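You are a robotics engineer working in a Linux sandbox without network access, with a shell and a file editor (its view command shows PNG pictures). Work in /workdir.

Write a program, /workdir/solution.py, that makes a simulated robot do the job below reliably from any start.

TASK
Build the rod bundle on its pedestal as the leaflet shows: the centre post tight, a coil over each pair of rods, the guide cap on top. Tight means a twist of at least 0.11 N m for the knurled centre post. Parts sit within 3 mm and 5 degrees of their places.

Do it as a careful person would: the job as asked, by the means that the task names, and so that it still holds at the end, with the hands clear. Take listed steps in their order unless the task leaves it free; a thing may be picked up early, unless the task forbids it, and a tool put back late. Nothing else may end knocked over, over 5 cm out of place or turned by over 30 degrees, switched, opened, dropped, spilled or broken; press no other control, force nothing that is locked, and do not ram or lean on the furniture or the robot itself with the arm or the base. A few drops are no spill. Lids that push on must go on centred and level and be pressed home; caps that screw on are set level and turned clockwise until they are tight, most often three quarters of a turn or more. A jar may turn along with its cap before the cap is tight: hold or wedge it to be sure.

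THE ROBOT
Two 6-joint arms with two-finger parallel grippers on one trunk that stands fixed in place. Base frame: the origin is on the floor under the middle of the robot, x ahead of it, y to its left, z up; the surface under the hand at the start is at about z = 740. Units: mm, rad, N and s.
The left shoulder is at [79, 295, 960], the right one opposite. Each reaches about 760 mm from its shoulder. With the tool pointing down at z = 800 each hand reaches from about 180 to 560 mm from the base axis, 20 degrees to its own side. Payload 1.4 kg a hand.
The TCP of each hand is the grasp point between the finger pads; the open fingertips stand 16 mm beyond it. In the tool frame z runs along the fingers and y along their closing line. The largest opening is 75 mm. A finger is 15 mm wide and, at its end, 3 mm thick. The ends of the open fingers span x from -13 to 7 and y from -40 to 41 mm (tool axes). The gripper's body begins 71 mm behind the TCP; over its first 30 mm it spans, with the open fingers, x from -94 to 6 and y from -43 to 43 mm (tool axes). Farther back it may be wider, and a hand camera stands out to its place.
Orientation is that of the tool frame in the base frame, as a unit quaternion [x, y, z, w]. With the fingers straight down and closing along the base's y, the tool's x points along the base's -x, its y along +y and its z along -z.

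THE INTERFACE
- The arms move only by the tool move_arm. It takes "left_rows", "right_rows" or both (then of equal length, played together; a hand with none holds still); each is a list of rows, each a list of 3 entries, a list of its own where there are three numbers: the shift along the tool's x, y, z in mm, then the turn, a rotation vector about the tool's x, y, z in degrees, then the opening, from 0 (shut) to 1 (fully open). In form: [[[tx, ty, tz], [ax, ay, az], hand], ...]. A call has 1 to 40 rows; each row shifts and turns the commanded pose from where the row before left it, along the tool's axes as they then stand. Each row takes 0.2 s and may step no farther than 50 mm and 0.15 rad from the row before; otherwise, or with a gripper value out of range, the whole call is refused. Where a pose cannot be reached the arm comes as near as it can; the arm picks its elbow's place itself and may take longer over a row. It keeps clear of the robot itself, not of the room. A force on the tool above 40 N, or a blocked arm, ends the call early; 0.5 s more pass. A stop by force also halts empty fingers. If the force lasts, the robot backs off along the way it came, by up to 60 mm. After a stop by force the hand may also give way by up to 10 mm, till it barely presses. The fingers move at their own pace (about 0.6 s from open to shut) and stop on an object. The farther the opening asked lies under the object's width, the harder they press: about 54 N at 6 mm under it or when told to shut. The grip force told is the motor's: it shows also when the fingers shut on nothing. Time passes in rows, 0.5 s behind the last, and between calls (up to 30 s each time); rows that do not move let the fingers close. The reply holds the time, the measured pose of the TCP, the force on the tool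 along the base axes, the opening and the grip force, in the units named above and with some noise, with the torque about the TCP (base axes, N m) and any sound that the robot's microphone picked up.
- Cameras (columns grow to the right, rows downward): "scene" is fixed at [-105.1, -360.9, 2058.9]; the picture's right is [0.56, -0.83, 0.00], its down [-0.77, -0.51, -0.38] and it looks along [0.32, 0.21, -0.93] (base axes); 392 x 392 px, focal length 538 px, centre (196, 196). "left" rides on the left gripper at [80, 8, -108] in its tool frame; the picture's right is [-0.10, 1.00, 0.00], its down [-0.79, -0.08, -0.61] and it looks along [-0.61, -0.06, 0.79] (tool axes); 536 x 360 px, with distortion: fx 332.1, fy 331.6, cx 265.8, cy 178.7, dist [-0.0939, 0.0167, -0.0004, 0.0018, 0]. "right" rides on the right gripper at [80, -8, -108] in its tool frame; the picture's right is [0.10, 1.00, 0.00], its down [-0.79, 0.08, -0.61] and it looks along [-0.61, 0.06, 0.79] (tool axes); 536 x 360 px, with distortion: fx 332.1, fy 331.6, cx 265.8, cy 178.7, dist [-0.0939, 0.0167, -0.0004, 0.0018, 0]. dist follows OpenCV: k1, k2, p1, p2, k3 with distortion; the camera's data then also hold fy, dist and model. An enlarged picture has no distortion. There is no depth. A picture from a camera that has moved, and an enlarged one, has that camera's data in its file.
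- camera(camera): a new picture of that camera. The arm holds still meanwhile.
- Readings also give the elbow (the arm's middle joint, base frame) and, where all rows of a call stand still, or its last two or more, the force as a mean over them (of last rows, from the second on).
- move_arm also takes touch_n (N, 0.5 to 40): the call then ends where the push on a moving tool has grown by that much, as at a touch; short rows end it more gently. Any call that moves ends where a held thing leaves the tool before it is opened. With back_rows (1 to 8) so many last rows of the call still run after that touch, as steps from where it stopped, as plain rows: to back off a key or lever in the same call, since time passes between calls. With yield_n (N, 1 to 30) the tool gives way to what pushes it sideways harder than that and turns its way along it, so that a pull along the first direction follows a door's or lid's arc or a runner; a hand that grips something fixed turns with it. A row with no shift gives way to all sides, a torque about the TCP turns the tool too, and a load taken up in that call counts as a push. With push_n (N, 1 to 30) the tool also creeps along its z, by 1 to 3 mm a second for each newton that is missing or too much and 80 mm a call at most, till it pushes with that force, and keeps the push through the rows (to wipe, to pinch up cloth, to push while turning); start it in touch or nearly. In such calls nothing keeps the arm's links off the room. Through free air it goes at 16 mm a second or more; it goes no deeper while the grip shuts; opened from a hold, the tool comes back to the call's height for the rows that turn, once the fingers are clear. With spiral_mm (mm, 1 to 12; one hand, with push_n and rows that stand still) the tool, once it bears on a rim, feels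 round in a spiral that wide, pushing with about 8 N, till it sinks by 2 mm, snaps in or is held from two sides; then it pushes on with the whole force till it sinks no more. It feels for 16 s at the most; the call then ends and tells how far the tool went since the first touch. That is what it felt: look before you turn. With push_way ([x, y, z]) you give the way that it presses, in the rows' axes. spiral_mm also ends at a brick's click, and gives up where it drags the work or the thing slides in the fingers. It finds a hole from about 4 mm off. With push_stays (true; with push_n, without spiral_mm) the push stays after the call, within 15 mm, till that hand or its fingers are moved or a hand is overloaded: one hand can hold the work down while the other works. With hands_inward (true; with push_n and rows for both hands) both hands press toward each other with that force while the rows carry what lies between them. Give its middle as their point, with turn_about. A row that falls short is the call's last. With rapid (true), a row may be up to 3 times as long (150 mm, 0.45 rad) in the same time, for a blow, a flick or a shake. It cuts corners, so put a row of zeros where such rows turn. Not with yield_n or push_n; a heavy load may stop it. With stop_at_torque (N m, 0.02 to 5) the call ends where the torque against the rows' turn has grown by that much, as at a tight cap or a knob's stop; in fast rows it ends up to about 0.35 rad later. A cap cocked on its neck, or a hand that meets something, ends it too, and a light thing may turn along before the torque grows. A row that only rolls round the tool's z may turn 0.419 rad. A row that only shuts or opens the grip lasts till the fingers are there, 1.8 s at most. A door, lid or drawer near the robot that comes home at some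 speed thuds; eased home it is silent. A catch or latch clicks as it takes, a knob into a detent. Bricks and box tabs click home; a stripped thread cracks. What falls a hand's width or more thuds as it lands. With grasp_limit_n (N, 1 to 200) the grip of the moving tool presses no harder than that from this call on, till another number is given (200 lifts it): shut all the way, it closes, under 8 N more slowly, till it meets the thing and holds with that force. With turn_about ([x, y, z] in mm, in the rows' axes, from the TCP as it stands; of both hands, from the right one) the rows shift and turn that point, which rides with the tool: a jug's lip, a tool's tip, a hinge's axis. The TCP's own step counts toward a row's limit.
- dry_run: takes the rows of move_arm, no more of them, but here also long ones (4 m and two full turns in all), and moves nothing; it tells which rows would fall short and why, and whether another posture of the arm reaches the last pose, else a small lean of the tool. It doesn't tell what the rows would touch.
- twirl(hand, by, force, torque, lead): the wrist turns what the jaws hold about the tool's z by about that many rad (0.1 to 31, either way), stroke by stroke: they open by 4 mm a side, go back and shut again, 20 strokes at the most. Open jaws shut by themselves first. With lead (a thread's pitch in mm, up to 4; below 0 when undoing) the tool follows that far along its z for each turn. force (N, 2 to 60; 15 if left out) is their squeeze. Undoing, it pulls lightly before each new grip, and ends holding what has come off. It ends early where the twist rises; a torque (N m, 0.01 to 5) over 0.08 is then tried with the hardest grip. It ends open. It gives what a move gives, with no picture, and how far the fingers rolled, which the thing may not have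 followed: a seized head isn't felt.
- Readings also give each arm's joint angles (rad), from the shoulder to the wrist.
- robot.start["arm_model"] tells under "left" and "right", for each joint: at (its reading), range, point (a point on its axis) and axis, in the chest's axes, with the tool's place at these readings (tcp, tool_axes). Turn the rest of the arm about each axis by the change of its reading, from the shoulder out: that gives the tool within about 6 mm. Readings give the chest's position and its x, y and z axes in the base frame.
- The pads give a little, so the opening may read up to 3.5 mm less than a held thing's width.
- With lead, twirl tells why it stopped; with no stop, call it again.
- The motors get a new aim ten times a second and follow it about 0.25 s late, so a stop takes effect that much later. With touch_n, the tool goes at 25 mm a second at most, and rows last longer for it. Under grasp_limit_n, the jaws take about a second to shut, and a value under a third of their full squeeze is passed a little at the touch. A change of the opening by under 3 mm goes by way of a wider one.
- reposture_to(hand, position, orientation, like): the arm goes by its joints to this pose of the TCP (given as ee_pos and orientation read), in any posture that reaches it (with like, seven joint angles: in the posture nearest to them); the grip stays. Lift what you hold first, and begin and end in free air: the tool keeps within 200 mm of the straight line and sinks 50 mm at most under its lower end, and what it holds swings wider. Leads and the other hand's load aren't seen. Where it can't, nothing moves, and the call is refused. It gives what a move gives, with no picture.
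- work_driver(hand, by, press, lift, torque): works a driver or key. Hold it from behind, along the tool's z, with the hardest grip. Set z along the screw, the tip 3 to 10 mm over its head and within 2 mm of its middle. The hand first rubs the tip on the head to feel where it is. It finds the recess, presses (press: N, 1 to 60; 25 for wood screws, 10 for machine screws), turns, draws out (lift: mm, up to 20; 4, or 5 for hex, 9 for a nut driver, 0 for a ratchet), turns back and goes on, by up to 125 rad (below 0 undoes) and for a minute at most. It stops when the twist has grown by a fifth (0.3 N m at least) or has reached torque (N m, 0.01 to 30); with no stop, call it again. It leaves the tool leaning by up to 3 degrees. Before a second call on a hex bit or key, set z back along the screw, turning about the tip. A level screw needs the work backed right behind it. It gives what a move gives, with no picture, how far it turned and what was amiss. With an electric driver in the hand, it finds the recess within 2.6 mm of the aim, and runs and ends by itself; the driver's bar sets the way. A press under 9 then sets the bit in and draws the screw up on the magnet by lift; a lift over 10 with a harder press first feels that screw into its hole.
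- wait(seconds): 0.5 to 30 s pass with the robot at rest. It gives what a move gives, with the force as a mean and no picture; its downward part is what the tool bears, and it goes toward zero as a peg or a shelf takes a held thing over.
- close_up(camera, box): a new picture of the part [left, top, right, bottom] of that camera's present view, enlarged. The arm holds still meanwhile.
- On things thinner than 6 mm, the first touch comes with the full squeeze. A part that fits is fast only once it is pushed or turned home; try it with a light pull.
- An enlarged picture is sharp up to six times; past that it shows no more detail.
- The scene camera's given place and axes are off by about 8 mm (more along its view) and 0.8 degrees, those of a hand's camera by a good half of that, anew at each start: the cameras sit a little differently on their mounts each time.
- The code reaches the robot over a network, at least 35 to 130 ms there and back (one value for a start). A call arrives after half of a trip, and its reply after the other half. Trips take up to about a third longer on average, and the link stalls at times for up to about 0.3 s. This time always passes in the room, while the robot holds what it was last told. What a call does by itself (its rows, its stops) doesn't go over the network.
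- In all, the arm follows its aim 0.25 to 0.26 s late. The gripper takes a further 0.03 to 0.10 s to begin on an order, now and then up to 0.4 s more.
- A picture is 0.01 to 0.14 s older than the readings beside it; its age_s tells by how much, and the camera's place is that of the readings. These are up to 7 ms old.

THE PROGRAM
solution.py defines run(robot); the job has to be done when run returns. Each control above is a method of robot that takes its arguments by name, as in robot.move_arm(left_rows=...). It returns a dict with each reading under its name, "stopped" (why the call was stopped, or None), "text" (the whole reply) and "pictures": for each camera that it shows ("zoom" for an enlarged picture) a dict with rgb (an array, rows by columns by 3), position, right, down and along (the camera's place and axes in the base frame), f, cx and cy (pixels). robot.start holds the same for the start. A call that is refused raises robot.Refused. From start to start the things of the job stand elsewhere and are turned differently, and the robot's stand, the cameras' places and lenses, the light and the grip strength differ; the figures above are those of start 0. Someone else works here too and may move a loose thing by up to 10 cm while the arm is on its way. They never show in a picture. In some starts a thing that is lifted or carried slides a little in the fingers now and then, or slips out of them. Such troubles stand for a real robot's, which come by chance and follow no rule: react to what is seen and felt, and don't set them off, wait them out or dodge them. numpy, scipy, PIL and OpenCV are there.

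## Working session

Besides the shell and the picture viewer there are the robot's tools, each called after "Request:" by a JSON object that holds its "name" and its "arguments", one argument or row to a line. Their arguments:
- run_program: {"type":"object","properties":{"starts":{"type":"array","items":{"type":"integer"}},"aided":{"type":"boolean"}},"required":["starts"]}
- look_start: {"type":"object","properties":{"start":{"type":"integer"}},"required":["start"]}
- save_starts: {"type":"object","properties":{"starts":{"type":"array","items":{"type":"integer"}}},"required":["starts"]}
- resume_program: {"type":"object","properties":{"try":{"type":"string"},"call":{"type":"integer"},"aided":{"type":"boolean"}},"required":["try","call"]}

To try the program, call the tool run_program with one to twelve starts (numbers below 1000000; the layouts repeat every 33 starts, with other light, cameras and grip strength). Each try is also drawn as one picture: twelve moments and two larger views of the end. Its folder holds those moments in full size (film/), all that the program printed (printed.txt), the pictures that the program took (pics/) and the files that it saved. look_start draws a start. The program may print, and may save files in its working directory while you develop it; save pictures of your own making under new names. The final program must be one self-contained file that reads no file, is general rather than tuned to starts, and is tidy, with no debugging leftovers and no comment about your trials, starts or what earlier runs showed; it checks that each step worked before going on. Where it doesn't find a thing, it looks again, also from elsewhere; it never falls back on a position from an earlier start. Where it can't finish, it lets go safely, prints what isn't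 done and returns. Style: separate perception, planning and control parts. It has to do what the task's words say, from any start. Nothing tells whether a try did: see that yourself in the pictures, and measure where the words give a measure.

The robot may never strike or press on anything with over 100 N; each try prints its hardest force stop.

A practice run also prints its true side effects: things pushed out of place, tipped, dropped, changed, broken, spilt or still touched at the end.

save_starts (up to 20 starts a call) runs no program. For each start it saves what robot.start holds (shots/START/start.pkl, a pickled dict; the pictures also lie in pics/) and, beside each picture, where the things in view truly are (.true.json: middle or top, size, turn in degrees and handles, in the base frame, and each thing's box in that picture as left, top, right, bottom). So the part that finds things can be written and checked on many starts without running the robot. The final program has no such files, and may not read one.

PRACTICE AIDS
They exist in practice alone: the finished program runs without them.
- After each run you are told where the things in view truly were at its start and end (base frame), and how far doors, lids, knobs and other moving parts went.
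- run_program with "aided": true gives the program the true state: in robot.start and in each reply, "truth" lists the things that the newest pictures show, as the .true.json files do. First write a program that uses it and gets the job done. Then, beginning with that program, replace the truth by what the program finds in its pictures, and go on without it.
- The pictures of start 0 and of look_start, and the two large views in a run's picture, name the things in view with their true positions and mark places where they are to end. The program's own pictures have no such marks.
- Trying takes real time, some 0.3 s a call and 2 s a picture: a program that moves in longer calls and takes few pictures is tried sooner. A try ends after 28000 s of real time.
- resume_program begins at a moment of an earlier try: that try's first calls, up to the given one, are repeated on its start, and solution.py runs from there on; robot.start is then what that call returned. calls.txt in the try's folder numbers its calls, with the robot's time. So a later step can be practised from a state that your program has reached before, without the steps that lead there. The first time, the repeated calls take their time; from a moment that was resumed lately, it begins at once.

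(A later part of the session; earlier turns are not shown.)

View /workdir/v/a.png

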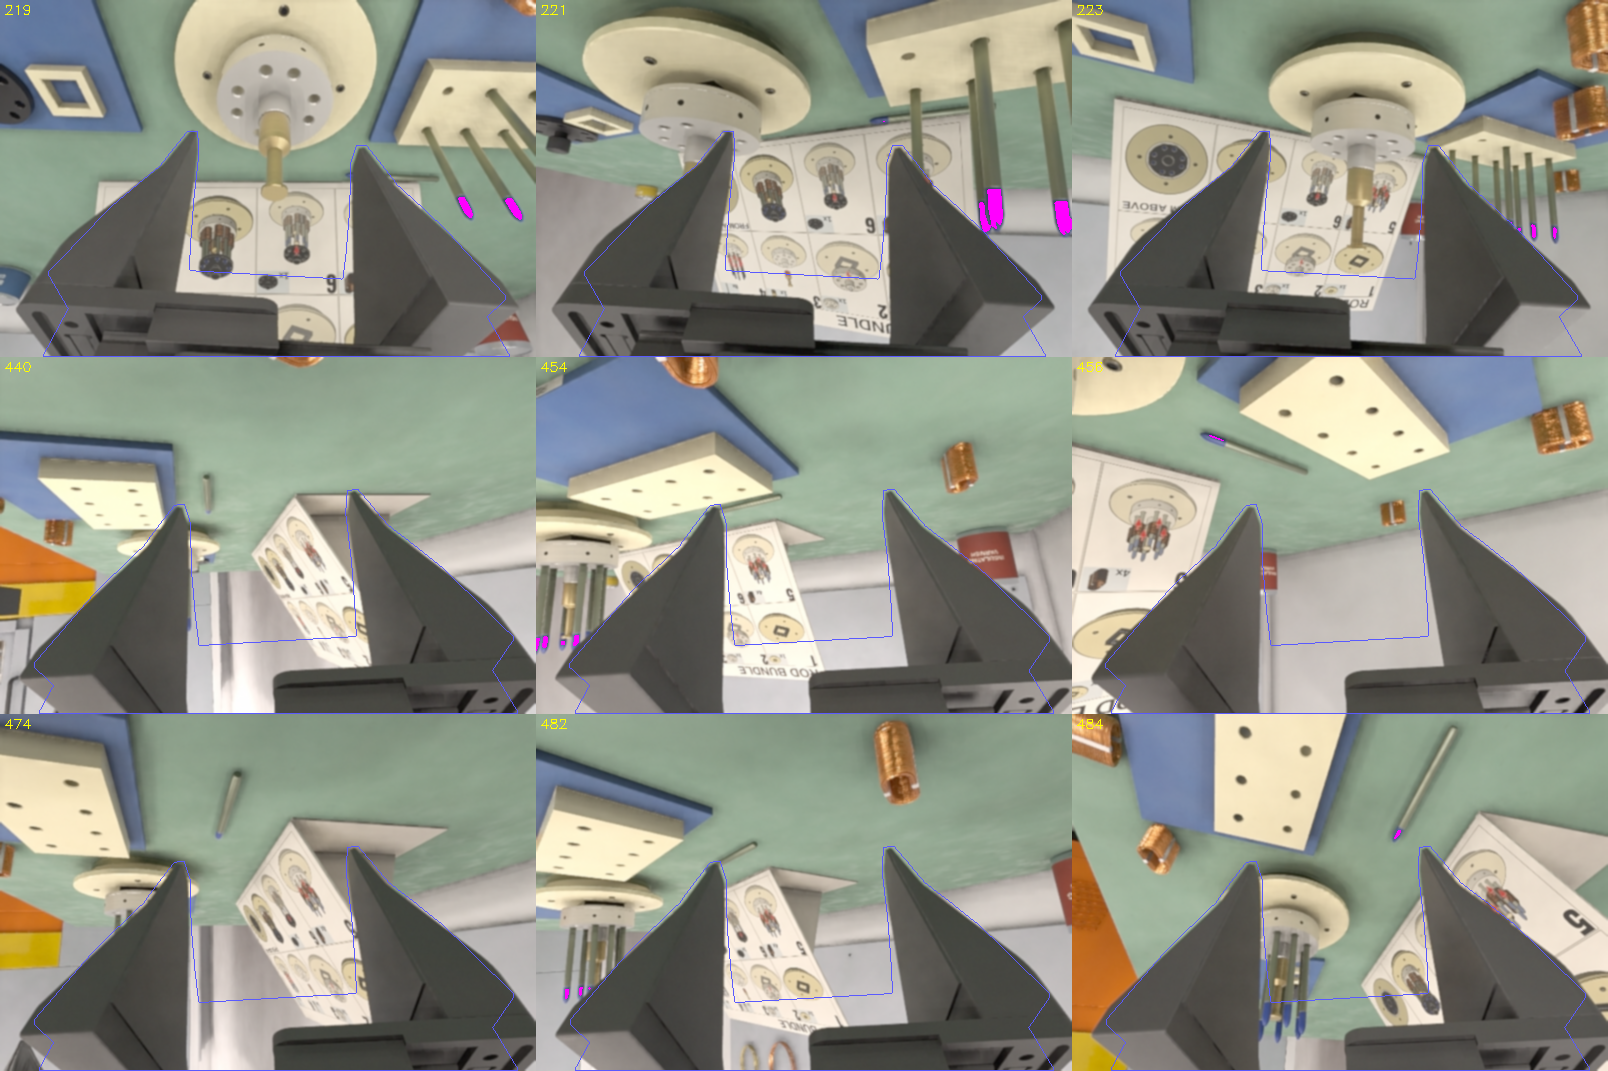

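```bash
cd /workdir && wc -l src/*.py && cat build.sh && cat src/a_geometry.py src/b_shapes.py
```

```text
   105 src/a_geometry.py
   423 src/b_shapes.py
   128 src/c_robot.py
   169 src/d_vision.py
   409 src/e_finding.py
   600 src/f_planning.py
   192 src/g_control.py
   657 src/h_job.py
  2683 total
#!/bin/bash
# build.sh [dev main]
cd /workdir
if [ -z "$1" ]; then cat src/*.py > solution.py; else cat src/*.py dev/hooks.py "$@" > solution.py; fi
python -c "compile(open('solution.py').read(),'s','exec')"; wc -l solution.py
"""Builds the rod bundle on its pedestal: collar, centre post, eight rods, four coils, guide cap.

The file has six parts: geometry, models of the things and of the robot, perception, planning,
control, and the job itself.  Lengths are in mm, angles in rad, poses are 4 x 4 matrices.
"""
from copy import copy
from dataclasses import dataclass, replace

import cv2
import numpy as np
from scipy.optimize import least_squares
from scipy.spatial.transform import Rotation

# =====================================================================================
# Geometry
# =====================================================================================
DEG = np.pi / 180
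UP = np.array([0.0, 0.0, 1.0])
TABLE_Z = 740.0


def pose(R, p=(0, 0, 0)):
    R, p = np.asarray(R, float), np.asarray(p, float)
    T = np.zeros(np.broadcast_shapes(R.shape[:-2], p.shape[:-1]) + (4, 4))
    T[..., :3, :3], T[..., :3, 3], T[..., 3, 3] = R, p, 1
    return T


def shift(p):
    return pose(np.eye(3), p)


def rise(height):
    return shift(np.multiply.outer(height, UP))


def turn(axis, angle):
    i, j = {"x": (1, 2), "y": (2, 0), "z": (0, 1)}[axis]
    T = np.zeros(np.shape(angle) + (4, 4)) + np.eye(4)
    T[..., i, i] = T[..., j, j] = np.cos(angle)
    T[..., j, i], T[..., i, j] = np.sin(angle), -np.sin(angle)
    return T


def inverse(T):
    R = np.swapaxes(T[..., :3, :3], -1, -2)
    return pose(R, -(R @ T[..., :3, 3:])[..., 0])


def apply(T, P):
    """Points P (..., 3) carried by one pose, or points (n, 3) carried by each of many poses."""
    moved = np.asarray(P, float) @ np.swapaxes(T[..., :3, :3], -1, -2)
    return moved + (T[:3, 3] if T.ndim == 2 else T[..., None, :3, 3])


def twist(x):
    """The pose for a shift x[:3] and a rotation vector x[3:]."""
    return pose(Rotation.from_rotvec(x[..., 3:]).as_matrix(), x[..., :3])


def untwist(T):
    return np.concatenate([T[..., :3, 3], Rotation.from_matrix(T[..., :3, :3]).as_rotvec()], -1)


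def unit(v):
    v = np.asarray(v, float)
    return v / (np.linalg.norm(v, axis=-1, keepdims=True) + 1e-12)


def distance(a, b):
    return np.linalg.norm(np.subtract(a, b), axis=-1)


def angle_between(a, b):
    return np.arccos(np.clip((unit(a) * unit(b)).sum(-1), -1, 1))


def aligning(a, b):
    """The smallest rotation that takes direction a to direction b."""
    return twist(np.r_[0, 0, 0, unit(np.cross(a, b)) * angle_between(a, b)])


def turned_about(T, rotation, point):
    return shift(point) @ rotation @ shift(-np.asarray(point)) @ T


def spread(T, mm, degrees, frame=None):
    """Covariance of a twist of T, from deviations along and about the axes of another frame.

    Without a frame, these are the world's axes at T's origin."""
    between = inverse(T) @ (shift(T[:3, 3]) if frame is None else frame)
    R = between[:3, :3]
    A = np.block([[R, np.cross(between[:3, 3], R.T).T], [np.zeros((3, 3)), R]])
    A = A * np.r_[np.ones(3) * mm, np.ones(3) * degrees * DEG]
    return A @ A.T


def grid(*axes):
    """All combinations of the given values, one flat array for each."""
    return [a.ravel() for a in np.meshgrid(*axes, indexing="ij")]


def hand_down(yaw, pitch):
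    """Fingers down, then leaning by pitch toward the direction yaw; the camera is on the other side."""
    return turn("z", yaw) @ turn("y", np.pi - pitch)


# =====================================================================================
# Models of the things
# =====================================================================================
# An edge sample is a row of nine numbers: the point, the outward normal of the plane through the
# edge and the eye, and the way the colour changes outward (zero where any change will do).
ANY, BRIGHTER = np.zeros(3), np.ones(3) / 3
LESS_RED, LESS_BLUE, LESS_CREAM = np.array([(-0.7, 0.7, 0), (0.6, 0.6, -0.75), (-0.5, 0.2, 0.25)])


def edge_samples(P, tangent, outward, eye, change):
    normal = unit(np.cross(tangent, P - eye))
    normal *= np.where((normal * outward).sum(-1) < 0, -1, 1)[:, None]
    return np.c_[P, normal, np.tile(change, (len(P), 1))]


def circle(radius, centre, count):
    a = (np.arange(count) + 0.5) * 2 * np.pi / count
    return np.c_[np.cos(a), np.sin(a), 0 * a] * radius + centre


def ring_edge(radius, centre, count, eye, change=ANY, outward=None):
    radial = circle(1, (0, 0, 0), count)
    return edge_samples(radial * radius + centre, np.cross(UP, radial),
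                        radial if outward is None else outward, eye, change)


def line_edge(a, b, outward, count, eye, change=ANY):
    return edge_samples(np.linspace(a, b, count + 2)[1:-1], np.subtract(b, a), np.array(outward), eye, change)


def flank_edges(cone, eye, count, change=ANY, centre=(0, 0, 0)):
    """The two outlines of a cone (r0, z0, r1, z1) along z."""
    r0, z0, r1, z1 = cone
    x, y, z = eye - centre
    cosine = (r0 + (r1 - r0) / (z1 - z0) * (z - z0)) / (np.hypot(x, y) + 1e-9)
    edges = [np.zeros((0, 9))]
    for side in (1, -1) if abs(cosine) < 0.95 else ():
        a = np.arctan2(y, x) + side * np.arccos(cosine)
        out = np.array([np.cos(a), np.sin(a), 0])
        edges.append(line_edge(out * r0 + UP * z0 + centre, out * r1 + UP * z1 + centre, out, count, eye, change))
    return np.vstack(edges)


def box_edges(centre, half, eye, count, change):
    """The outline of a box."""
    edges = []
    for along, (u, v) in enumerate(((1, 2), (0, 2), (0, 1))):
        for a, b in ((1, 1), (1, -1), (-1, 1), (-1, -1)):
            out = a * np.eye(3)[u] + b * np.eye(3)[v]
            middle, reach = centre + out * half, np.eye(3)[along] * half
            if ((eye - middle)[u] * a > 0) != ((eye - middle)[v] * b > 0):
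                edges.append(line_edge(middle - reach, middle + reach, out, count, eye, change))
    return np.vstack(edges)


def joined_distance(*outside):
    """Signed distance to the common part of solids whose faces meet squarely."""
    return np.sqrt(sum(np.maximum(gap, 0) ** 2 for gap in outside)) + np.minimum(np.maximum.reduce(outside), 0)


def box_distance(P, centre, half):
    return joined_distance(*np.moveaxis(abs(P - centre) - half, -1, 0))


def box_corners(centre, half):
    return np.stack(grid(*[(-1, 1)] * 3), -1) * half + centre


def resting(yaws, tilts=(0,), headings=(0,)):
    yaw, tilt, heading = grid(yaws, tilts, headings)
    return turn("z", heading * DEG) @ turn("y", tilt * DEG) @ turn("z", yaw * DEG)


def all_ways(yaws=(0,), steepest=180, step=15):
    """Postures with the axis in every direction, about evenly apart."""
    return np.vstack([resting(yaws, (tilt,), np.linspace(0, 360, 1 + int(360 / step * np.sin(tilt * DEG)), endpoint=False))
                      for tilt in range(0, steepest + 1, step)])


# The holes for the rods, pair by pair, and the middles of the pairs.
PAIR_RADIUS, PAIR_HALF = 28.37, 9.77
QUARTERS = turn("z", np.arange(4) * np.pi / 2)
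HOLES = apply(QUARTERS, [(PAIR_RADIUS, -PAIR_HALF, 0), (PAIR_RADIUS, PAIR_HALF, 0)]).reshape(8, 3)


PAD = np.array([1.0, 0.0, 8.0])   # the middle of the finger pads in the tool's frame
TIP = np.array([1.6, 0.0, 14.0])  # the same for the ends of the fingers


@dataclass(frozen=True)
class Grip:
    """A way to hold a thing: the pads at a height on its axis, the hand at any of these angles to it."""

    height: float
    width: float
    cost: float = 0.0
    spins: range = range(0, 360, 15)
    pitches: range = range(-30, 91, 10)
    depth: float = 8.0  # how far the fingertips reach past the axis
    lying: float = 0.0  # degrees by which all this is turned about the thing's x

    def frames(self):
        """Poses of the tool in the thing's frame."""
        spin, pitch = grid(self.spins, self.pitches)
        return (turn("x", self.lying * DEG) @ rise(self.height) @ hand_down(spin * DEG, pitch * DEG)
                @ shift((-PAD[0], 0, self.depth - 16)))


class Shape:
    """A kind of thing in its own frame.  By default it is a stack of cones along z."""

    name = colour = ""
    count = 1
    cones = rims = ()
    postures = resting((0,))      # how it is mostly found
    upsets = np.zeros((0, 4, 4))  # how else it may come to rest on the table
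    any_postures = all_ways()
    spins = (0,)                  # turns about z that the outline doesn't tell apart
    blur = 0.05                   # how far its edges may lie from the model's
    weight = 0.0                  # in N
    peck = (4.0, 3.0)             # how deep and how hard it is tried against its seat, in mm and N
    grips = ()
    alike = resting((0,))         # turns that leave it the same
    foot = np.zeros(3)            # the middle of its underside
    play = (0.3, 0.3)             # how far it may be off its seat, in mm and degrees along each axis
    limits = None                 # for a loose fit, the shift and the turn past which it is pushed into place

    def __init__(self):
        self.all_postures = np.vstack([self.postures, self.upsets])
        self.pieces = self.convex_pieces()
        self.corners = np.vstack(self.pieces)
        self.middle = (self.corners.min(0) + self.corners.max(0)) / 2
        self.size = 2 * distance(self.corners, self.middle).max()

    def convex_pieces(self):
        return [np.vstack([circle(r0, UP * z0, 24), circle(r1, UP * z1, 24)]) for r0, z0, r1, z1 in self.cones]

    def standing(self, posture, floor):
        """The pose in this posture that has its middle over the origin and its lowest point at floor."""
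        T = posture @ shift(-self.middle)
        return rise(floor - apply(T, self.corners)[:, 2].min()) @ T

    def spheres(self, T):
        """Small spheres over the surface, for the thing at pose T."""
        points = np.vstack([circle(np.interp(z, (z0, z1), (r0, r1)), UP * z, int(4 + r0 / 1.5))
                            for r0, z0, r1, z1 in self.cones for z in np.linspace(z0, z1, int(2 + (z1 - z0) / 9))])
        return np.c_[apply(T, points), np.full(len(points), 0.5)]

    def distance(self, P):
        r, z = np.sqrt(P[..., 0] ** 2 + P[..., 1] ** 2), P[..., 2]
        return np.min([joined_distance(r - (r0 if r0 == r1 else np.interp(z, (z0, z1), (r0, r1))), np.maximum(z0 - z, z - z1))
                       for r0, z0, r1, z1 in self.cones], axis=0)

    def edges(self, eye):
        edges = [ring_edge(r, UP * z, int(16 + 1.5 * r), eye) for r, z in self.rims]
        edges += [flank_edges(cone, eye, int((cone[3] - cone[1]) / 3)) for cone in self.cones]
        return np.vstack(edges)


class Pedestal(Shape):
    """Origin in the middle of the plate's top."""

    name, colour = "pedestal", "cream"
    RADIUS, PLATE, HEIGHT = 81.4, 8.0, 32.0
    SOCKET, SOCKET_HEIGHT, BORE, SCREW, SCREW_AT = 24.05, 10.0, 15.45, 3.9, 55.9
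    cones = ((RADIUS, -PLATE, RADIUS, 0),)
    spins = range(-45, 45, 15)

    def convex_pieces(self):
        return super().convex_pieces() + [circle(60, -UP * self.HEIGHT, 12)]

    def socket(self):
        return UP * self.SOCKET_HEIGHT / 2, np.array([self.SOCKET, self.SOCKET, self.SOCKET_HEIGHT / 2])

    def distance(self, P):
        plate = joined_distance(np.hypot(P[..., 0], P[..., 1]) - self.RADIUS, P[..., 2])
        hollow = self.BORE - abs(P[..., :2]).max(-1)
        return np.minimum(plate, np.maximum(box_distance(P, *self.socket()), hollow))

    def edges(self, eye):
        top = ring_edge(self.RADIUS, (0, 0, 0), 100, eye)
        under = ring_edge(self.RADIUS, -UP * self.PLATE, 100, eye)
        facing = (top[:, :3] * (eye - top[:, :3])).sum(1) > 0
        edges = [top[~facing], under[facing], box_edges(*self.socket(), eye, 10, BRIGHTER)]
        for Q in QUARTERS:
            edges.append(ring_edge(self.SCREW, Q[:3, 0] * self.SCREW_AT, 12, eye, BRIGHTER))
            edges.append(line_edge(*apply(Q, [(self.BORE, -self.BORE, 0), (self.BORE, self.BORE, 0)]),
                                   -Q[:3, 0], 6, eye, BRIGHTER))
        return np.vstack(edges)


class Rack(Shape):
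    """The block that the rods stand in; origin in the middle of its top."""

    name, colour = "rack", "cream"
    HALF = np.array([42.0, 78.0, 9.0])
    TOP, DEPTH = TABLE_Z + 26, 16.0
    PLACES = np.stack(grid((-22.0, 22.0), (-57.0, -19.0, 19.0, 57.0), (0.0,)), -1)

    def border(self, gap):
        """Points along the sides of the top, so far outside them."""
        x, y = self.HALF[:2] + gap
        return np.vstack([np.stack(grid((-x, x), np.linspace(-66, 66, 7), (0,)), -1),
                          np.stack(grid(np.linspace(-33, 33, 5), (-y, y), (0,)), -1)])

    def convex_pieces(self):
        return [box_corners(-UP * self.HALF, self.HALF)]

    def distance(self, P):
        return box_distance(P, -UP * self.HALF, self.HALF)

    def edges(self, eye):
        return box_edges(-UP * self.HALF, self.HALF, eye, 16, LESS_CREAM)


class Leaflet(Shape):
    """The leaning sheet with the room under it; origin in the middle of its lower edge."""

    name, colour = "leaflet", "white"
    WIDTH, LENGTH, FOOT, SLOPE = 420.0, 308.0, 175.0, unit((0.5, 0, 0.866))

    def sheet(self, across, up):
        return np.outer(across, (0, 1, 0)) + np.outer(up, self.SLOPE)

    def convex_pieces(self):
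        sheet = self.sheet(*grid((-self.WIDTH / 2, self.WIDTH / 2), (0, self.LENGTH)))
        return [sheet, box_corners((self.FOOT / 2, 0, 2), np.array([self.FOOT / 2, self.WIDTH / 2, 2]))]

    def distance(self, P):
        return joined_distance(P @ np.cross(self.SLOPE, (0, 1, 0)), abs(P[..., 1]) - self.WIDTH / 2,
                               P[..., 2] - self.LENGTH * self.SLOPE[2], P[..., 0] - 200)


class Collar(Shape):
    """Origin in the middle of the disc's top.  The square foot counts as round."""

    name, colour = "collar", "white"
    DISC, FOOT, HUB, STUD, HOLE, DEPTH = 24.0, 9.0, 20.0, 32.0, 5.0, 20.0
    cones = ((14, -DISC - FOOT, 14, -DISC), (44, -DISC, 44, 0), (12, 0, 12, HUB), (4, HUB, 4, STUD))
    rims = ((44, 0), (44, -DISC), (12, HUB), (3, STUD))
    postures = np.vstack([resting((0,)), resting((0,), (15,), range(0, 360, 60))])
    upsets = resting((0,), (90, 144), range(0, 360, 20))
    spins = range(-45, 45, 9)
    weight, play = 4.5, ((0.4, 0.4, 0.3), (0.2, 0.2, 2))
    grips, alike, foot = (Grip(13, 24),), QUARTERS, -UP * (DISC + FOOT)

    def edges(self, eye):
        return np.vstack([super().edges(eye)] + [ring_edge(self.HOLE, c, 12, eye, BRIGHTER) for c in HOLES])


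class Cap(Shape):
    """Origin in the middle of the disc's top."""

    name, colour = "cap", "black"
    DISC, HOLE = 8.0, 5.0
    cones = ((39, -DISC, 39, 0), (7, 0, 7, 9.5), (12, 9.5, 12, 24.5), (12, 24.5, 10.5, 26))
    rims = ((39, 0), (39, -DISC), (12, 9.5), (10.5, 26))
    postures = np.vstack([resting((0,)), resting((0,), (10,), range(0, 360, 90))])
    upsets = resting((0,), (137, 180), range(0, 360, 20))
    spins = range(-45, 45, 9)
    weight, play, limits = 1.0, ((1.8, 1.8, 0.5), (1, 1, 2)), (1.9, 4.5 * DEG)
    grips, alike, foot = (Grip(16, 24),), QUARTERS, -UP * DISC

    def edges(self, eye):
        return np.vstack([super().edges(eye)] + [ring_edge(self.HOLE, c, 12, eye) for c in HOLES])


class Post(Shape):
    """Origin in the middle of the underside."""

    name, colour = "post", "brass"
    LENGTH, THREAD, LEAD = 64.0, 5.0, 1.25
    LOOSE = 38.0  # an opening at which the fingers swing freely round it
    cones = ((11, 0, 11, 26), (11, 26, 5, 30), (5, 30, 5, 61), (8, 61, 8, LENGTH))
    rims = ((11, 0), (11, 26), (8, 61), (8, LENGTH - 0.7))
    postures = np.vstack([resting((0,)), resting((0,), (60, 94), range(0, 360, 15))])
    weight, play = 1.0, ((0.4, 0.4, 1.5), 0.5)
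    grips, alike = (Grip(17, 22), Grip(14, 22, 1, depth=5), Grip(45, 10, 3)), resting(range(0, 360, 15))


class Rod(Shape):
    """Origin in the middle of the lower end; the blue nose is at the top."""

    name, colour, count = "rod", "blue", 8
    RADIUS, LENGTH, NOSE, TAPER, TIP = 3.7, 120.0, 100.0, 113.0, 1.5
    BLUE = 109.0  # the middle of the nose
    cones = ((RADIUS, 0, RADIUS, TAPER), (RADIUS, TAPER, TIP, LENGTH))
    blur = 0.15
    weight, play = 0.5, (0.4, (1.2, 1.2, 0.1))
    grips = tuple(Grip(height, 7.4, cost, pitches=range(-20, 91, 10)) for height, cost in ((100, 0), (82, 0.3), (64, 0.6)))
    # A rod on the table is taken with the very corners of the fingertips.
    grips += tuple(Grip(height, 7.4, 2, (0 if pitch > 0 else 180,), (pitch,),
                        (1.3 - (4.7 if pitch % 180 < 90 else 6) * abs(np.cos(pitch * DEG))) / abs(np.sin(pitch * DEG)))
                   for height in (15, 40, 64, 82, 100)
                   for pitch in (-116, -103, -90, -80, -70, -60, -50, 64, 72, 80, 90, 103, 116, 130))
    alike = resting(range(0, 360, 15))

    def edges(self, eye):
        count = 4 + int(60 * min(angle_between(-eye, UP * self.NOSE - eye), 0.5))
        return np.vstack([flank_edges((self.RADIUS, 0, self.RADIUS, self.NOSE), eye, count),
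                          flank_edges((self.RADIUS, self.NOSE, self.RADIUS, self.TAPER), eye, 5, LESS_BLUE),
                          flank_edges((self.RADIUS, self.TAPER, self.TIP, self.LENGTH), eye, 4, LESS_BLUE),
                          ring_edge(self.TIP, UP * self.LENGTH, 12, eye, LESS_BLUE, UP),
                          ring_edge(self.RADIUS, UP * self.NOSE, 20, eye, LESS_BLUE, -UP),
                          ring_edge(self.RADIUS, (0, 0, 0), 24, eye)])


class Coil(Shape):
    """A flat tube along z, wide along y; origin in its middle."""

    name, colour, count = "coil", "copper", 4
    OUTER, INNER, HALF, ROUNDING, TAPE = 9.75, 6.0, 17.0, 1.8, 2.0
    postures = np.vstack([resting(range(0, 180, 12)), resting((0,), (90,), range(0, 180, 12))])
    upsets = resting((45, 90, 135), (90,), range(0, 180, 15))
    any_postures = all_ways(range(0, 180, 20), 90)
    blur, peck = 0.2, (7.0, 1.0)
    grips = tuple(Grip(height, width, cost, spins, range(-180, 180, 10), depth)
                  for width, spins in ((39, range(0, 360, 180)), (19.5, range(90, 360, 180)))
                  for height, depth, cost in ((7, 8, 0), (0, 5, 1), (-7, 8, 1)))
    grips += tuple(Grip(height, 2 * 17, 2, (0, 180), range(-180, 180, 15), 5, 90) for height in (-8, 0, 8))
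    weight, play, limits = 0.5, ((1.5, 1.5, 0.5), (0.7, 0.7, 5)), (2.7, 3.3 * DEG)
    alike, foot = resting((0, 180), (0, 180)), -UP * HALF

    def outline(self, radius, z):
        ring = circle(radius, UP * z, 24)
        return ring + np.outer(np.sign(ring[:, 1]), (0, PAIR_HALF, 0))

    def convex_pieces(self):
        return [np.vstack([self.outline(self.OUTER, z) for z in (-self.HALF, self.HALF)])]

    def spheres(self, T):
        points = np.vstack([self.outline(self.OUTER, z)[::2] for z in np.linspace(-self.HALF, self.HALF, 4)])
        return np.c_[apply(T, points), np.full(len(points), 0.5)]

    def distance(self, P):
        r = np.hypot(P[..., 0], np.maximum(abs(P[..., 1]) - PAIR_HALF, 0))
        solid = joined_distance(r - self.OUTER + self.ROUNDING, abs(P[..., 2]) - self.HALF + self.ROUNDING)
        return np.maximum(solid - self.ROUNDING, self.INNER - r)

    def rounded_rim(self, side, eye):
        """The outline of the rim at one end, where it is one."""
        radius, z, edges = self.OUTER - self.ROUNDING, side * (self.HALF - self.ROUNDING), []
        for way in (1, -1):
            end = ring_edge(radius, (0, way * PAIR_HALF, z), 28, eye, LESS_RED)
            flat = line_edge((way * radius, -PAIR_HALF, z), (way * radius, PAIR_HALF, z), (way, 0, 0), 8, eye, LESS_RED)
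            edges += [end[way * end[:, 1] > PAIR_HALF], flat[abs(flat[:, 1]) > self.TAPE]]
        edges = np.vstack(edges)
        edges[:, :3] += self.ROUNDING * edges[:, 3:6]
        return edges[side * edges[:, 5] > 0]

    def edges(self, eye):
        edges, x = [], np.sign(eye[0]) * self.OUTER
        straight = self.HALF - self.ROUNDING
        for side in (1, -1):
            flanks = flank_edges((self.OUTER, -straight, self.OUTER, straight), eye, 10, LESS_RED, (0, side * PAIR_HALF, 0))
            edges += [self.rounded_rim(side, eye), flanks[side * flanks[:, 1] > PAIR_HALF]]
            if abs(unit(eye - (x, 0, 0))[0]) > 0.3:
                edges.append(line_edge((x, side * self.TAPE, -straight), (x, side * self.TAPE, straight),
                                       (0, -side, 0), 8, eye, LESS_RED))
        return np.vstack(edges)


class Fingertips(Shape):
    """The outlines of the two finger ends as the hand's own camera sees them, in the tool's frame."""

    def __init__(self, opening):
        self.opening = opening
        super().__init__()

    def convex_pieces(self):
        return [box_corners(UP * 8, (6, self.opening / 2, 8))]

    def distance(self, P):
        return np.ones(P.shape[:-1])

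    def edges(self, eye):
        (z0, back0, front0, thick0), (z1, back1, front1, thick1) = Gripper.CUTS[:2]
        edges = []
        for side in (1, -1):
            pad = side * self.opening / 2
            tip = (front0, pad + side * thick0, z0)
            x0, x1 = (back0, back1) if side * (pad - eye[1]) > 0 else (front0, front1)
            edges += [line_edge((front0, pad, z0), tip, UP, 4, eye, BRIGHTER),
                      line_edge(tip, (front1, pad + side * thick1, z1), (0, side, 0), 10, eye, BRIGHTER),
                      line_edge((x0, pad, z0), (x1, pad, z1), (0, -side, 0), 10, eye, BRIGHTER)]
        return np.vstack(edges)


PEDESTAL, RACK, LEAFLET = Pedestal(), Rack(), Leaflet()
COLLAR, POST, ROD, COIL, CAP = Collar(), Post(), Rod(), Coil(), Cap()


@dataclass(eq=False)
class Thing:
    """One thing with its pose, the covariance of a twist of that pose, and how well it matched a picture."""

    shape: Shape
    pose: np.ndarray
    cov: np.ndarray = None
    score: float = 0.0       # the share of its edges that were found
    found: int = 0           # their number
    fitted: bool = False     # it is in its place for good
    inspected: bool = False  # it has been seen from close by

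    @property
    def middle(self):
        return apply(self.pose, self.shape.middle)

    @property
    def tilt(self):
        return angle_between(self.pose[:3, 2], UP)

    @property
    def top(self):
        return apply(self.pose, UP * self.shape.corners[:, 2].max())

    def pieces(self):
        return [apply(self.pose, piece) for piece in self.shape.pieces]

    def distance(self, P):
        return self.shape.distance(apply(inverse(self.pose), P))
```

```bash
cd /workdir && cat src/c_robot.py
```

```text
# =====================================================================================
# Model of the robot
# =====================================================================================
class Kinematics:
    """One arm: the ideal linkage that the readings follow, and the true one as calibrated."""

    SHOULDER, UPPER_ARM, FOREARM, WRIST, TCP = 20.0, 264.0, (-60.0, 0.0, 245.0), 74.0, (44.0, 0.0, 166.3)
    LOW = np.array([-2.58, -1.53, 0.36, -1.53, 0.04, -2.05])
    HIGH = np.array([3.01, 2.05, 3.05, 1.53, 3.10, 2.05])
    MASSES = ((1, 1.2, (0, 0, 132)), (2, 0.9, (-50, 0, 120)), (3, 0.45, (0, 0, 50)),
              (4, 0.35, (0, 0, 20)), (5, 0.7, (10, 0, 70)))
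    # Expected size of the errors: joint offsets, sag per N m, place of the base, place of the tool.
    ERROR_SIZE = np.r_[[2.5 * DEG] * 6, np.array([0.01, 0.15, 0.2, 0.6, 0.6, 0.6]) * DEG,
                       12, 4, 5, np.array([0.4, 1.2, 0.1]) * DEG, [1.5] * 3, [0.5 * DEG] * 3]

    def __init__(self, side):
        self.sign = 1.0 if side == "right" else -1.0
        self.base = np.array([60.0, -300.0 * self.sign, 960.0])
        self.errors = np.zeros(24)

    def links(self, q):
        """Frames of the six links and of the tool."""
        q = np.moveaxis(q, -1, 0)
        frames = [shift(self.base) @ turn("z", self.sign * q[0])]
        for offset, joint in (((self.SHOULDER, 0, 0), turn("y", q[1])),
                              ((0, 0, self.UPPER_ARM), turn("y", q[2])),
                              (self.FOREARM, turn("y", q[3])),
                              ((0, 0, self.WRIST), turn("x", self.sign * (q[4] - np.pi / 2))),
                              ((0, 0, 0), turn("z", self.sign * q[5])),
                              (self.TCP, np.eye(4))):
            frames.append(frames[-1] @ shift(offset) @ joint)
        return frames

    def ideal_tool(self, q):
        return self.links(q)[-1]

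    def ideal_joints(self, T):
        """Joint angles for a pose of the ideal linkage; out of reach, the elbow comes out straight."""
        wrist = T[..., :3, 3] - T[..., :3, :3] @ self.TCP - self.base
        swing = np.arctan2(wrist[..., 1], wrist[..., 0])
        R = turn("z", -swing) @ T
        pitch = (np.arctan2(R[..., 0, 2], R[..., 2, 2]) + 1) % (2 * np.pi) - 1
        lean = -np.arcsin(np.clip(R[..., 1, 2], -1, 1))
        roll = np.arctan2(R[..., 1, 0], R[..., 1, 1])
        x = np.hypot(wrist[..., 0], wrist[..., 1]) - self.SHOULDER - self.WRIST * np.sin(pitch)
        z = wrist[..., 2] - self.WRIST * np.cos(pitch)
        a, b = self.UPPER_ARM, np.linalg.norm(self.FOREARM)
        bend = np.arccos(np.clip((x * x + z * z - a * a - b * b) / (2 * a * b), -1, 1))
        shoulder = np.arctan2(x, z) - np.arctan2(b * np.sin(bend), a + b * np.cos(bend))
        elbow = bend + np.arctan2(-self.FOREARM[0], self.FOREARM[2])
        return np.stack([self.sign * swing, shoulder, elbow, pitch - shoulder - elbow,
                         np.pi / 2 + self.sign * lean, self.sign * roll], -1)

    def gravity_torque(self, q):
        frames, torque = self.links(q), np.zeros(np.shape(q))
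        for link, mass, centre in self.MASSES:
            place = frames[link][..., :3, :] @ np.r_[centre, 1]
            for joint, axis, sign in ((1, 1, 1), (2, 1, 1), (3, 1, 1), (4, 0, self.sign), (5, 2, self.sign)):
                if joint <= link:
                    moment = np.cross(place - frames[joint][..., :3, 3], -9.81e-3 * mass * UP)
                    torque[..., joint] += sign * (moment * frames[joint][..., :3, axis]).sum(-1)
        return torque

    def _ends(self):
        return turned_about(np.eye(4), twist(self.errors[12:18]), self.base), twist(self.errors[18:])

    def tool(self, q, torque=None):
        """Where the tool truly is at these readings."""
        torque = self.gravity_torque(q) if torque is None else torque
        base, tool = self._ends()
        return base @ self.ideal_tool(q + self.errors[:6] + self.errors[6:12] * torque) @ tool

    def joints(self, T):
        """The readings at which the tool truly is at T."""
        base, tool = self._ends()
        q = self.ideal_joints(inverse(base) @ T @ inverse(tool)) - self.errors[:6]
        return q - self.errors[6:12] * self.gravity_torque(q)

    def margin(self, q):
        """How far the joints are from their limits and the elbow from being straight."""
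        stretched = q[..., 2] + self.errors[2] - self.LOW[2]
        return np.minimum(np.minimum(q - self.LOW, self.HIGH - q).min(-1), stretched)


class Gripper:
    """The hand in the tool's frame: convex pieces for what it hides, spheres for what it may touch."""

    FULL = 75.0
    # Cuts through a finger: z, least x, greatest x, thickness.
    CUTS = np.array([(16, -3.7, 7, 2.85), (0, -17.8, 7.5, 5.35), (-12, -34, 7.5, 7.4), (-22, -51, 7.5, 11.5),
                     (-35, -94, 7.5, 16.5), (-58, -94, 7.5, 22)])

    def __init__(self, camera_place):
        finger = []
        for z in np.r_[16:-23:-3.8, -29:-59:-7]:
            low, high, thick = (np.interp(-z, -self.CUTS[:, 0], self.CUTS[:, k]) for k in (1, 2, 3))
            radius = min(thick / 2, 5.5)
            along = np.linspace(low + radius, high - radius, int((high - low) / max(3.5, 1.5 * radius)) + 1)
            finger += [(x, y, z, radius) for x in along for y in {radius, thick - radius}]
        self.finger = np.array(finger)
        body = [(x, y, z, 14) for x in np.linspace(-82, -5, 6) for y in np.linspace(-36, 36, 6) for z in (-72, -88)]
        body += [(-44, 0, z, 33) for z in (-105, -130, -155)]
        body += [(*(camera_place + (4, 0, -6)), 23)]
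        body += [(*p, 12) for p in np.linspace(camera_place + (0, 0, -12), (-10, 0, -110), 7)]
        self.body = np.array(body)

    def spheres(self, opening):
        finger = self.finger + (0, opening / 2, 0, 0)
        return np.vstack([finger, finger * (1, -1, 1, 1), self.body])

    def pieces(self, opening):
        pieces = [np.array([(x, y, z) for x in (-95, 8) for y in (-50, 50) for z in (-56, -95)])]
        for side in (1, -1):
            for cuts in zip(self.CUTS, self.CUTS[1:]):
                pieces.append(np.array([(x, side * (opening / 2 + y), z) for z, low, high, thick in cuts
                                        for x in (low, high) for y in (0, thick)]))
        return pieces


def arm_spheres(kinematics, q):
    """Spheres around the forearm and the wrist, for each row of joint angles."""
    frames = kinematics.links(q)
    along = [(2, (-60, 0, z), 40) for z in (0, 60, 120, 180, 245)] + [(3, (0, 0, 35), 42), (4, (0, 0, 0), 42)]
    centres = np.stack([frames[link][..., :3, :] @ np.r_[p, 1] for link, p, _ in along], -2)
    radii = np.broadcast_to([[r] for *_, r in along], centres.shape[:-1] + (1,))
    return np.concatenate([centres, radii], -1)
```

```bash
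cd /workdir && cat src/d_vision.py
```

```text
# =====================================================================================
# Perception: pictures and the fitting of shapes to them
# =====================================================================================
def camera_pose(picture):
    axes = np.array([picture["right"], picture["down"], picture["along"]]).T
    return pose(Rotation.from_matrix(axes).as_matrix(), picture["position"])


class View:
    """An undistorted picture, the pose of its camera, which pixels are hidden, and what may hide more."""

    blockers = ()
    exact = False  # whether the camera's pose was put right by things in the picture

    def __init__(self, picture, camera):
        self.image = cv2.GaussianBlur(picture["rgb"].astype(np.float32), (0, 0), 0.8)
        self.focal, self.centre = picture["f"], np.array([picture["cx"], picture["cy"]]) - 0.5
        self.camera = camera
        self.hidden = np.zeros(self.image.shape[:2], np.uint8)

    @property
    def eye(self):
        return self.camera[:3, 3]

    def project(self, P):
        local = apply(inverse(self.camera), P)
        return local[..., :2] / np.maximum(local[..., 2:], 1) * self.focal + self.centre

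    def rays(self, pixels):
        flat = (np.asarray(pixels, float) - self.centre) / self.focal
        return unit(np.concatenate([flat, np.ones(flat.shape[:-1] + (1,))], -1)) @ self.camera[:3, :3].T

    def at_height(self, pixels, z):
        rays = self.rays(pixels)
        return self.eye + rays * (z - self.eye[2]) / np.minimum(rays[..., 2:], -1e-3)

    def scale(self, point):
        """Pixels per mm at a point."""
        return self.focal / max(apply(inverse(self.camera), point)[2], 1)

    def silhouette(self, pieces):
        mask = np.zeros_like(self.hidden)
        for piece in pieces:
            outline = cv2.convexHull(np.int32(np.clip(self.project(piece), -2e4, 2e4) * 16))
            cv2.fillConvexPoly(mask, outline, 1, shift=4)
        return mask

    def without(self, pieces, border=2):
        """The same view, with what these convex pieces cover counted as hidden."""
        other = copy(self)
        other.hidden = self.hidden | cv2.dilate(self.silhouette(pieces), np.ones((2 * border + 1,) * 2, np.uint8))
        return other

    def among(self, things):
        """The same view, with these things hiding whatever lies behind or within them."""
        other = copy(self)
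        other.blockers = things
        return other

    def patch(self, layer, point, mm, pixels):
        """A small square view around a point, and a layer of this picture as it lies in that view."""
        other, factor = copy(self), pixels / (mm * self.scale(point))
        offset = pixels / 2 - self.project(point) * factor
        other.focal, other.centre = self.focal * factor, self.centre * factor + offset
        other.hidden = np.zeros((pixels, pixels), np.uint8)
        smooth = cv2.GaussianBlur(np.float32(layer), (0, 0), 0.4 / factor)
        return other, cv2.warpAffine(smooth, np.c_[np.eye(2) * factor, offset], (pixels, pixels))

    def lookup(self, layer, pixels, outside=0):
        x, y = np.moveaxis(np.rint(pixels).astype(int), -1, 0)
        rows, columns = layer.shape
        inside = (x > 2) & (x < columns - 3) & (y > 2) & (y < rows - 3)
        return np.where(inside, layer[y.clip(0, rows - 1), x.clip(0, columns - 1)], outside)

    def shows(self, P):
        return self.lookup(self.hidden, self.project(P), 1) == 0


def visible_edges(view, shape, T):
    eye = apply(inverse(T), view.eye)
    edges = shape.edges(eye)
    edges = edges[view.shows(apply(T, edges[:, :3]))]
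    steps = np.r_[0.7, 1.5, 2.5, 4, 6, 8:60:3.0][:, None]
    toward_eye = edges[:, None, :3] + unit(eye - edges[:, :3])[:, None] * steps
    edges = edges[(shape.distance(toward_eye) > -0.12).all(1)]
    steps = np.arange(2, 150, 4.0)
    P = apply(T, edges[:, :3])
    toward_eye, free = P[:, None] + unit(view.eye - P)[:, None] * steps[:, None], np.ones(len(P), bool)
    for thing in view.blockers if len(P) else ():
        if distance(toward_eye[::4, ::2], thing.middle).min() < thing.shape.size / 2 + 10:
            free &= (thing.distance(toward_eye) > np.minimum(0.1 * steps - 0.7, 1.5)).all(1)
    return edges[free]


def match_edges(view, T, edges, window, shadowed=False):
    """Seeks each edge along its normal in the picture; gives the place, the normal and a weight.

    A shadowed thing is told from green or blue ground by its hue alone."""
    pixels = view.project(apply(T, edges[:, :3]))
    normal = unit((edges[:, 3:6] @ (inverse(view.camera) @ T)[:3, :3].T)[:, :2])
    offsets = np.arange(-window - 1, window + 1.01, 0.5)
    across = pixels[:, None] + normal[:, None] * offsets[:, None]
    along = normal[:, None, ::-1] * (-1.5, 1.5)
    profile = sum(cv2.remap(view.image, np.float32(across + k * along), None, cv2.INTER_CUBIC,
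                            borderMode=cv2.BORDER_REPLICATE) for k in (-1, 0, 1)) / 3
    slope, offsets = profile[:, 2:] - profile[:, :-2], offsets[1:-1]
    strength = np.linalg.norm(slope, axis=2) / 1.7
    if shadowed:
        hue = 100 * np.log(np.maximum(profile[..., 1], 5) / np.maximum(profile[..., 0], 5))
        strength = np.where(hue.max(1, keepdims=True) > 12, hue[:, 2:] - hue[:, :-2], strength)
    strength = np.where(edges[:, 6:].any(1)[:, None], np.einsum("nkc,nc->nk", slope, edges[:, 6:]), strength)
    before, middle, after = strength[:, :-2], strength[:, 1:-1], strength[:, 2:]
    peaks = np.where((middle >= after) & (middle > before), np.maximum(middle, 0), 0)
    best = np.arange(len(edges)), np.argmax(np.sqrt(peaks) * np.exp(-0.5 * (offsets[1:-1] / window) ** 2), 1)
    refinement = 0.25 * (before - after)[best] / np.minimum((before - 2 * middle + after)[best], -1e-6)
    found = pixels + normal * (offsets[1:-1][best[1]] + refinement.clip(-0.5, 0.5))[:, None]
    return found, normal, np.where(peaks[best] > 1.2, np.minimum(peaks[best] / 4, 1), 0)


def fit_edges(view, thing):
    """The thing as this view shows it: its edges fitted to the picture, under its pose as a prior.

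    A seventh unknown takes up the blur that makes all outlines look a little wider or narrower."""
    shape, T, swell = thing.shape, thing.pose, 0.0
    scale = view.scale(apply(T, shape.middle))
    prior = np.zeros((7, 7))
    prior[:6, :6], prior[6, 6] = np.linalg.inv(thing.cov), (0.25 + shape.blur * scale) ** -2
    doubt = np.sqrt(np.trace(thing.cov[:3, :3]) / 3 + np.trace(thing.cov[3:, 3:]) / 3 * (shape.size / 4) ** 2)
    widest = np.clip(2 * doubt * scale, 4, np.clip(shape.size * scale / 12, 4, 22))
    for window in np.r_[np.geomspace(widest, 2, 3 + int(widest / 5)), 2]:
        edges = visible_edges(view, shape, T)
        if len(edges) < 12:
            return Thing(shape, thing.pose, thing.cov)
        found, normal, weight = match_edges(view, T, edges, window, shape is ROD and T[2, 2] < 0.6)
        for tolerance in np.maximum(window / np.array([1, 1.75, 2.5]), 0.8):
            to_camera = inverse(view.camera) @ T
            P = apply(to_camera, edges[:, :3])
            error = ((found - view.project(apply(T, edges[:, :3]))) * normal).sum(1) - swell
            slope = np.c_[normal, -(normal * P[:, :2]).sum(1) / P[:, 2]] * view.focal / P[:, 2:] @ to_camera[:3, :3]
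            J = np.c_[slope, np.cross(edges[:, :3], slope), np.ones(len(P))]
            w = weight / (1 + (error / tolerance) ** 2) ** 2 / tolerance ** 2
            information = J.T @ (J * w[:, None]) + prior
            so_far = np.r_[untwist(inverse(thing.pose) @ T), swell]
            step = np.linalg.solve(information, J.T @ (w * error) - prior @ so_far)
            T, swell = T @ twist(step[:6]), swell + step[6]
    met = (weight > 0.3) & (abs(error) < 1.2)
    return Thing(shape, T, np.linalg.inv(information)[:6, :6], float(met.mean()), int(met.sum()))


def merit(fit):
    """How much speaks for a fit: the edges that were found, less a part of those that weren't."""
    return fit.found * (1.7 - 0.7 / max(fit.score, 0.1))


def refit(view, thing, mm, degrees):
    """The thing as a further view shows it, given that it may seem to have moved by so much."""
    return fit_edges(view, Thing(thing.shape, thing.pose, thing.cov + spread(thing.pose, mm, degrees)))


def refit_nearby(view, thing, mm, degrees):
    """The same; where the fit is poor, the thing is also sought a little aside."""
    best = refit(view, thing, mm, degrees)
    if best.score < 0.75:
        fits = [refit(view, replace(thing, pose=shift(aside) @ thing.pose), mm, degrees)
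                for aside in np.vstack([circle(3.5, (0, 0, 0), 6), circle(7, (0, 0, 0), 10)])]
        best = max([best] + fits, key=lambda fit: merit(fit) - distance(fit.middle, thing.middle))
    return best
```

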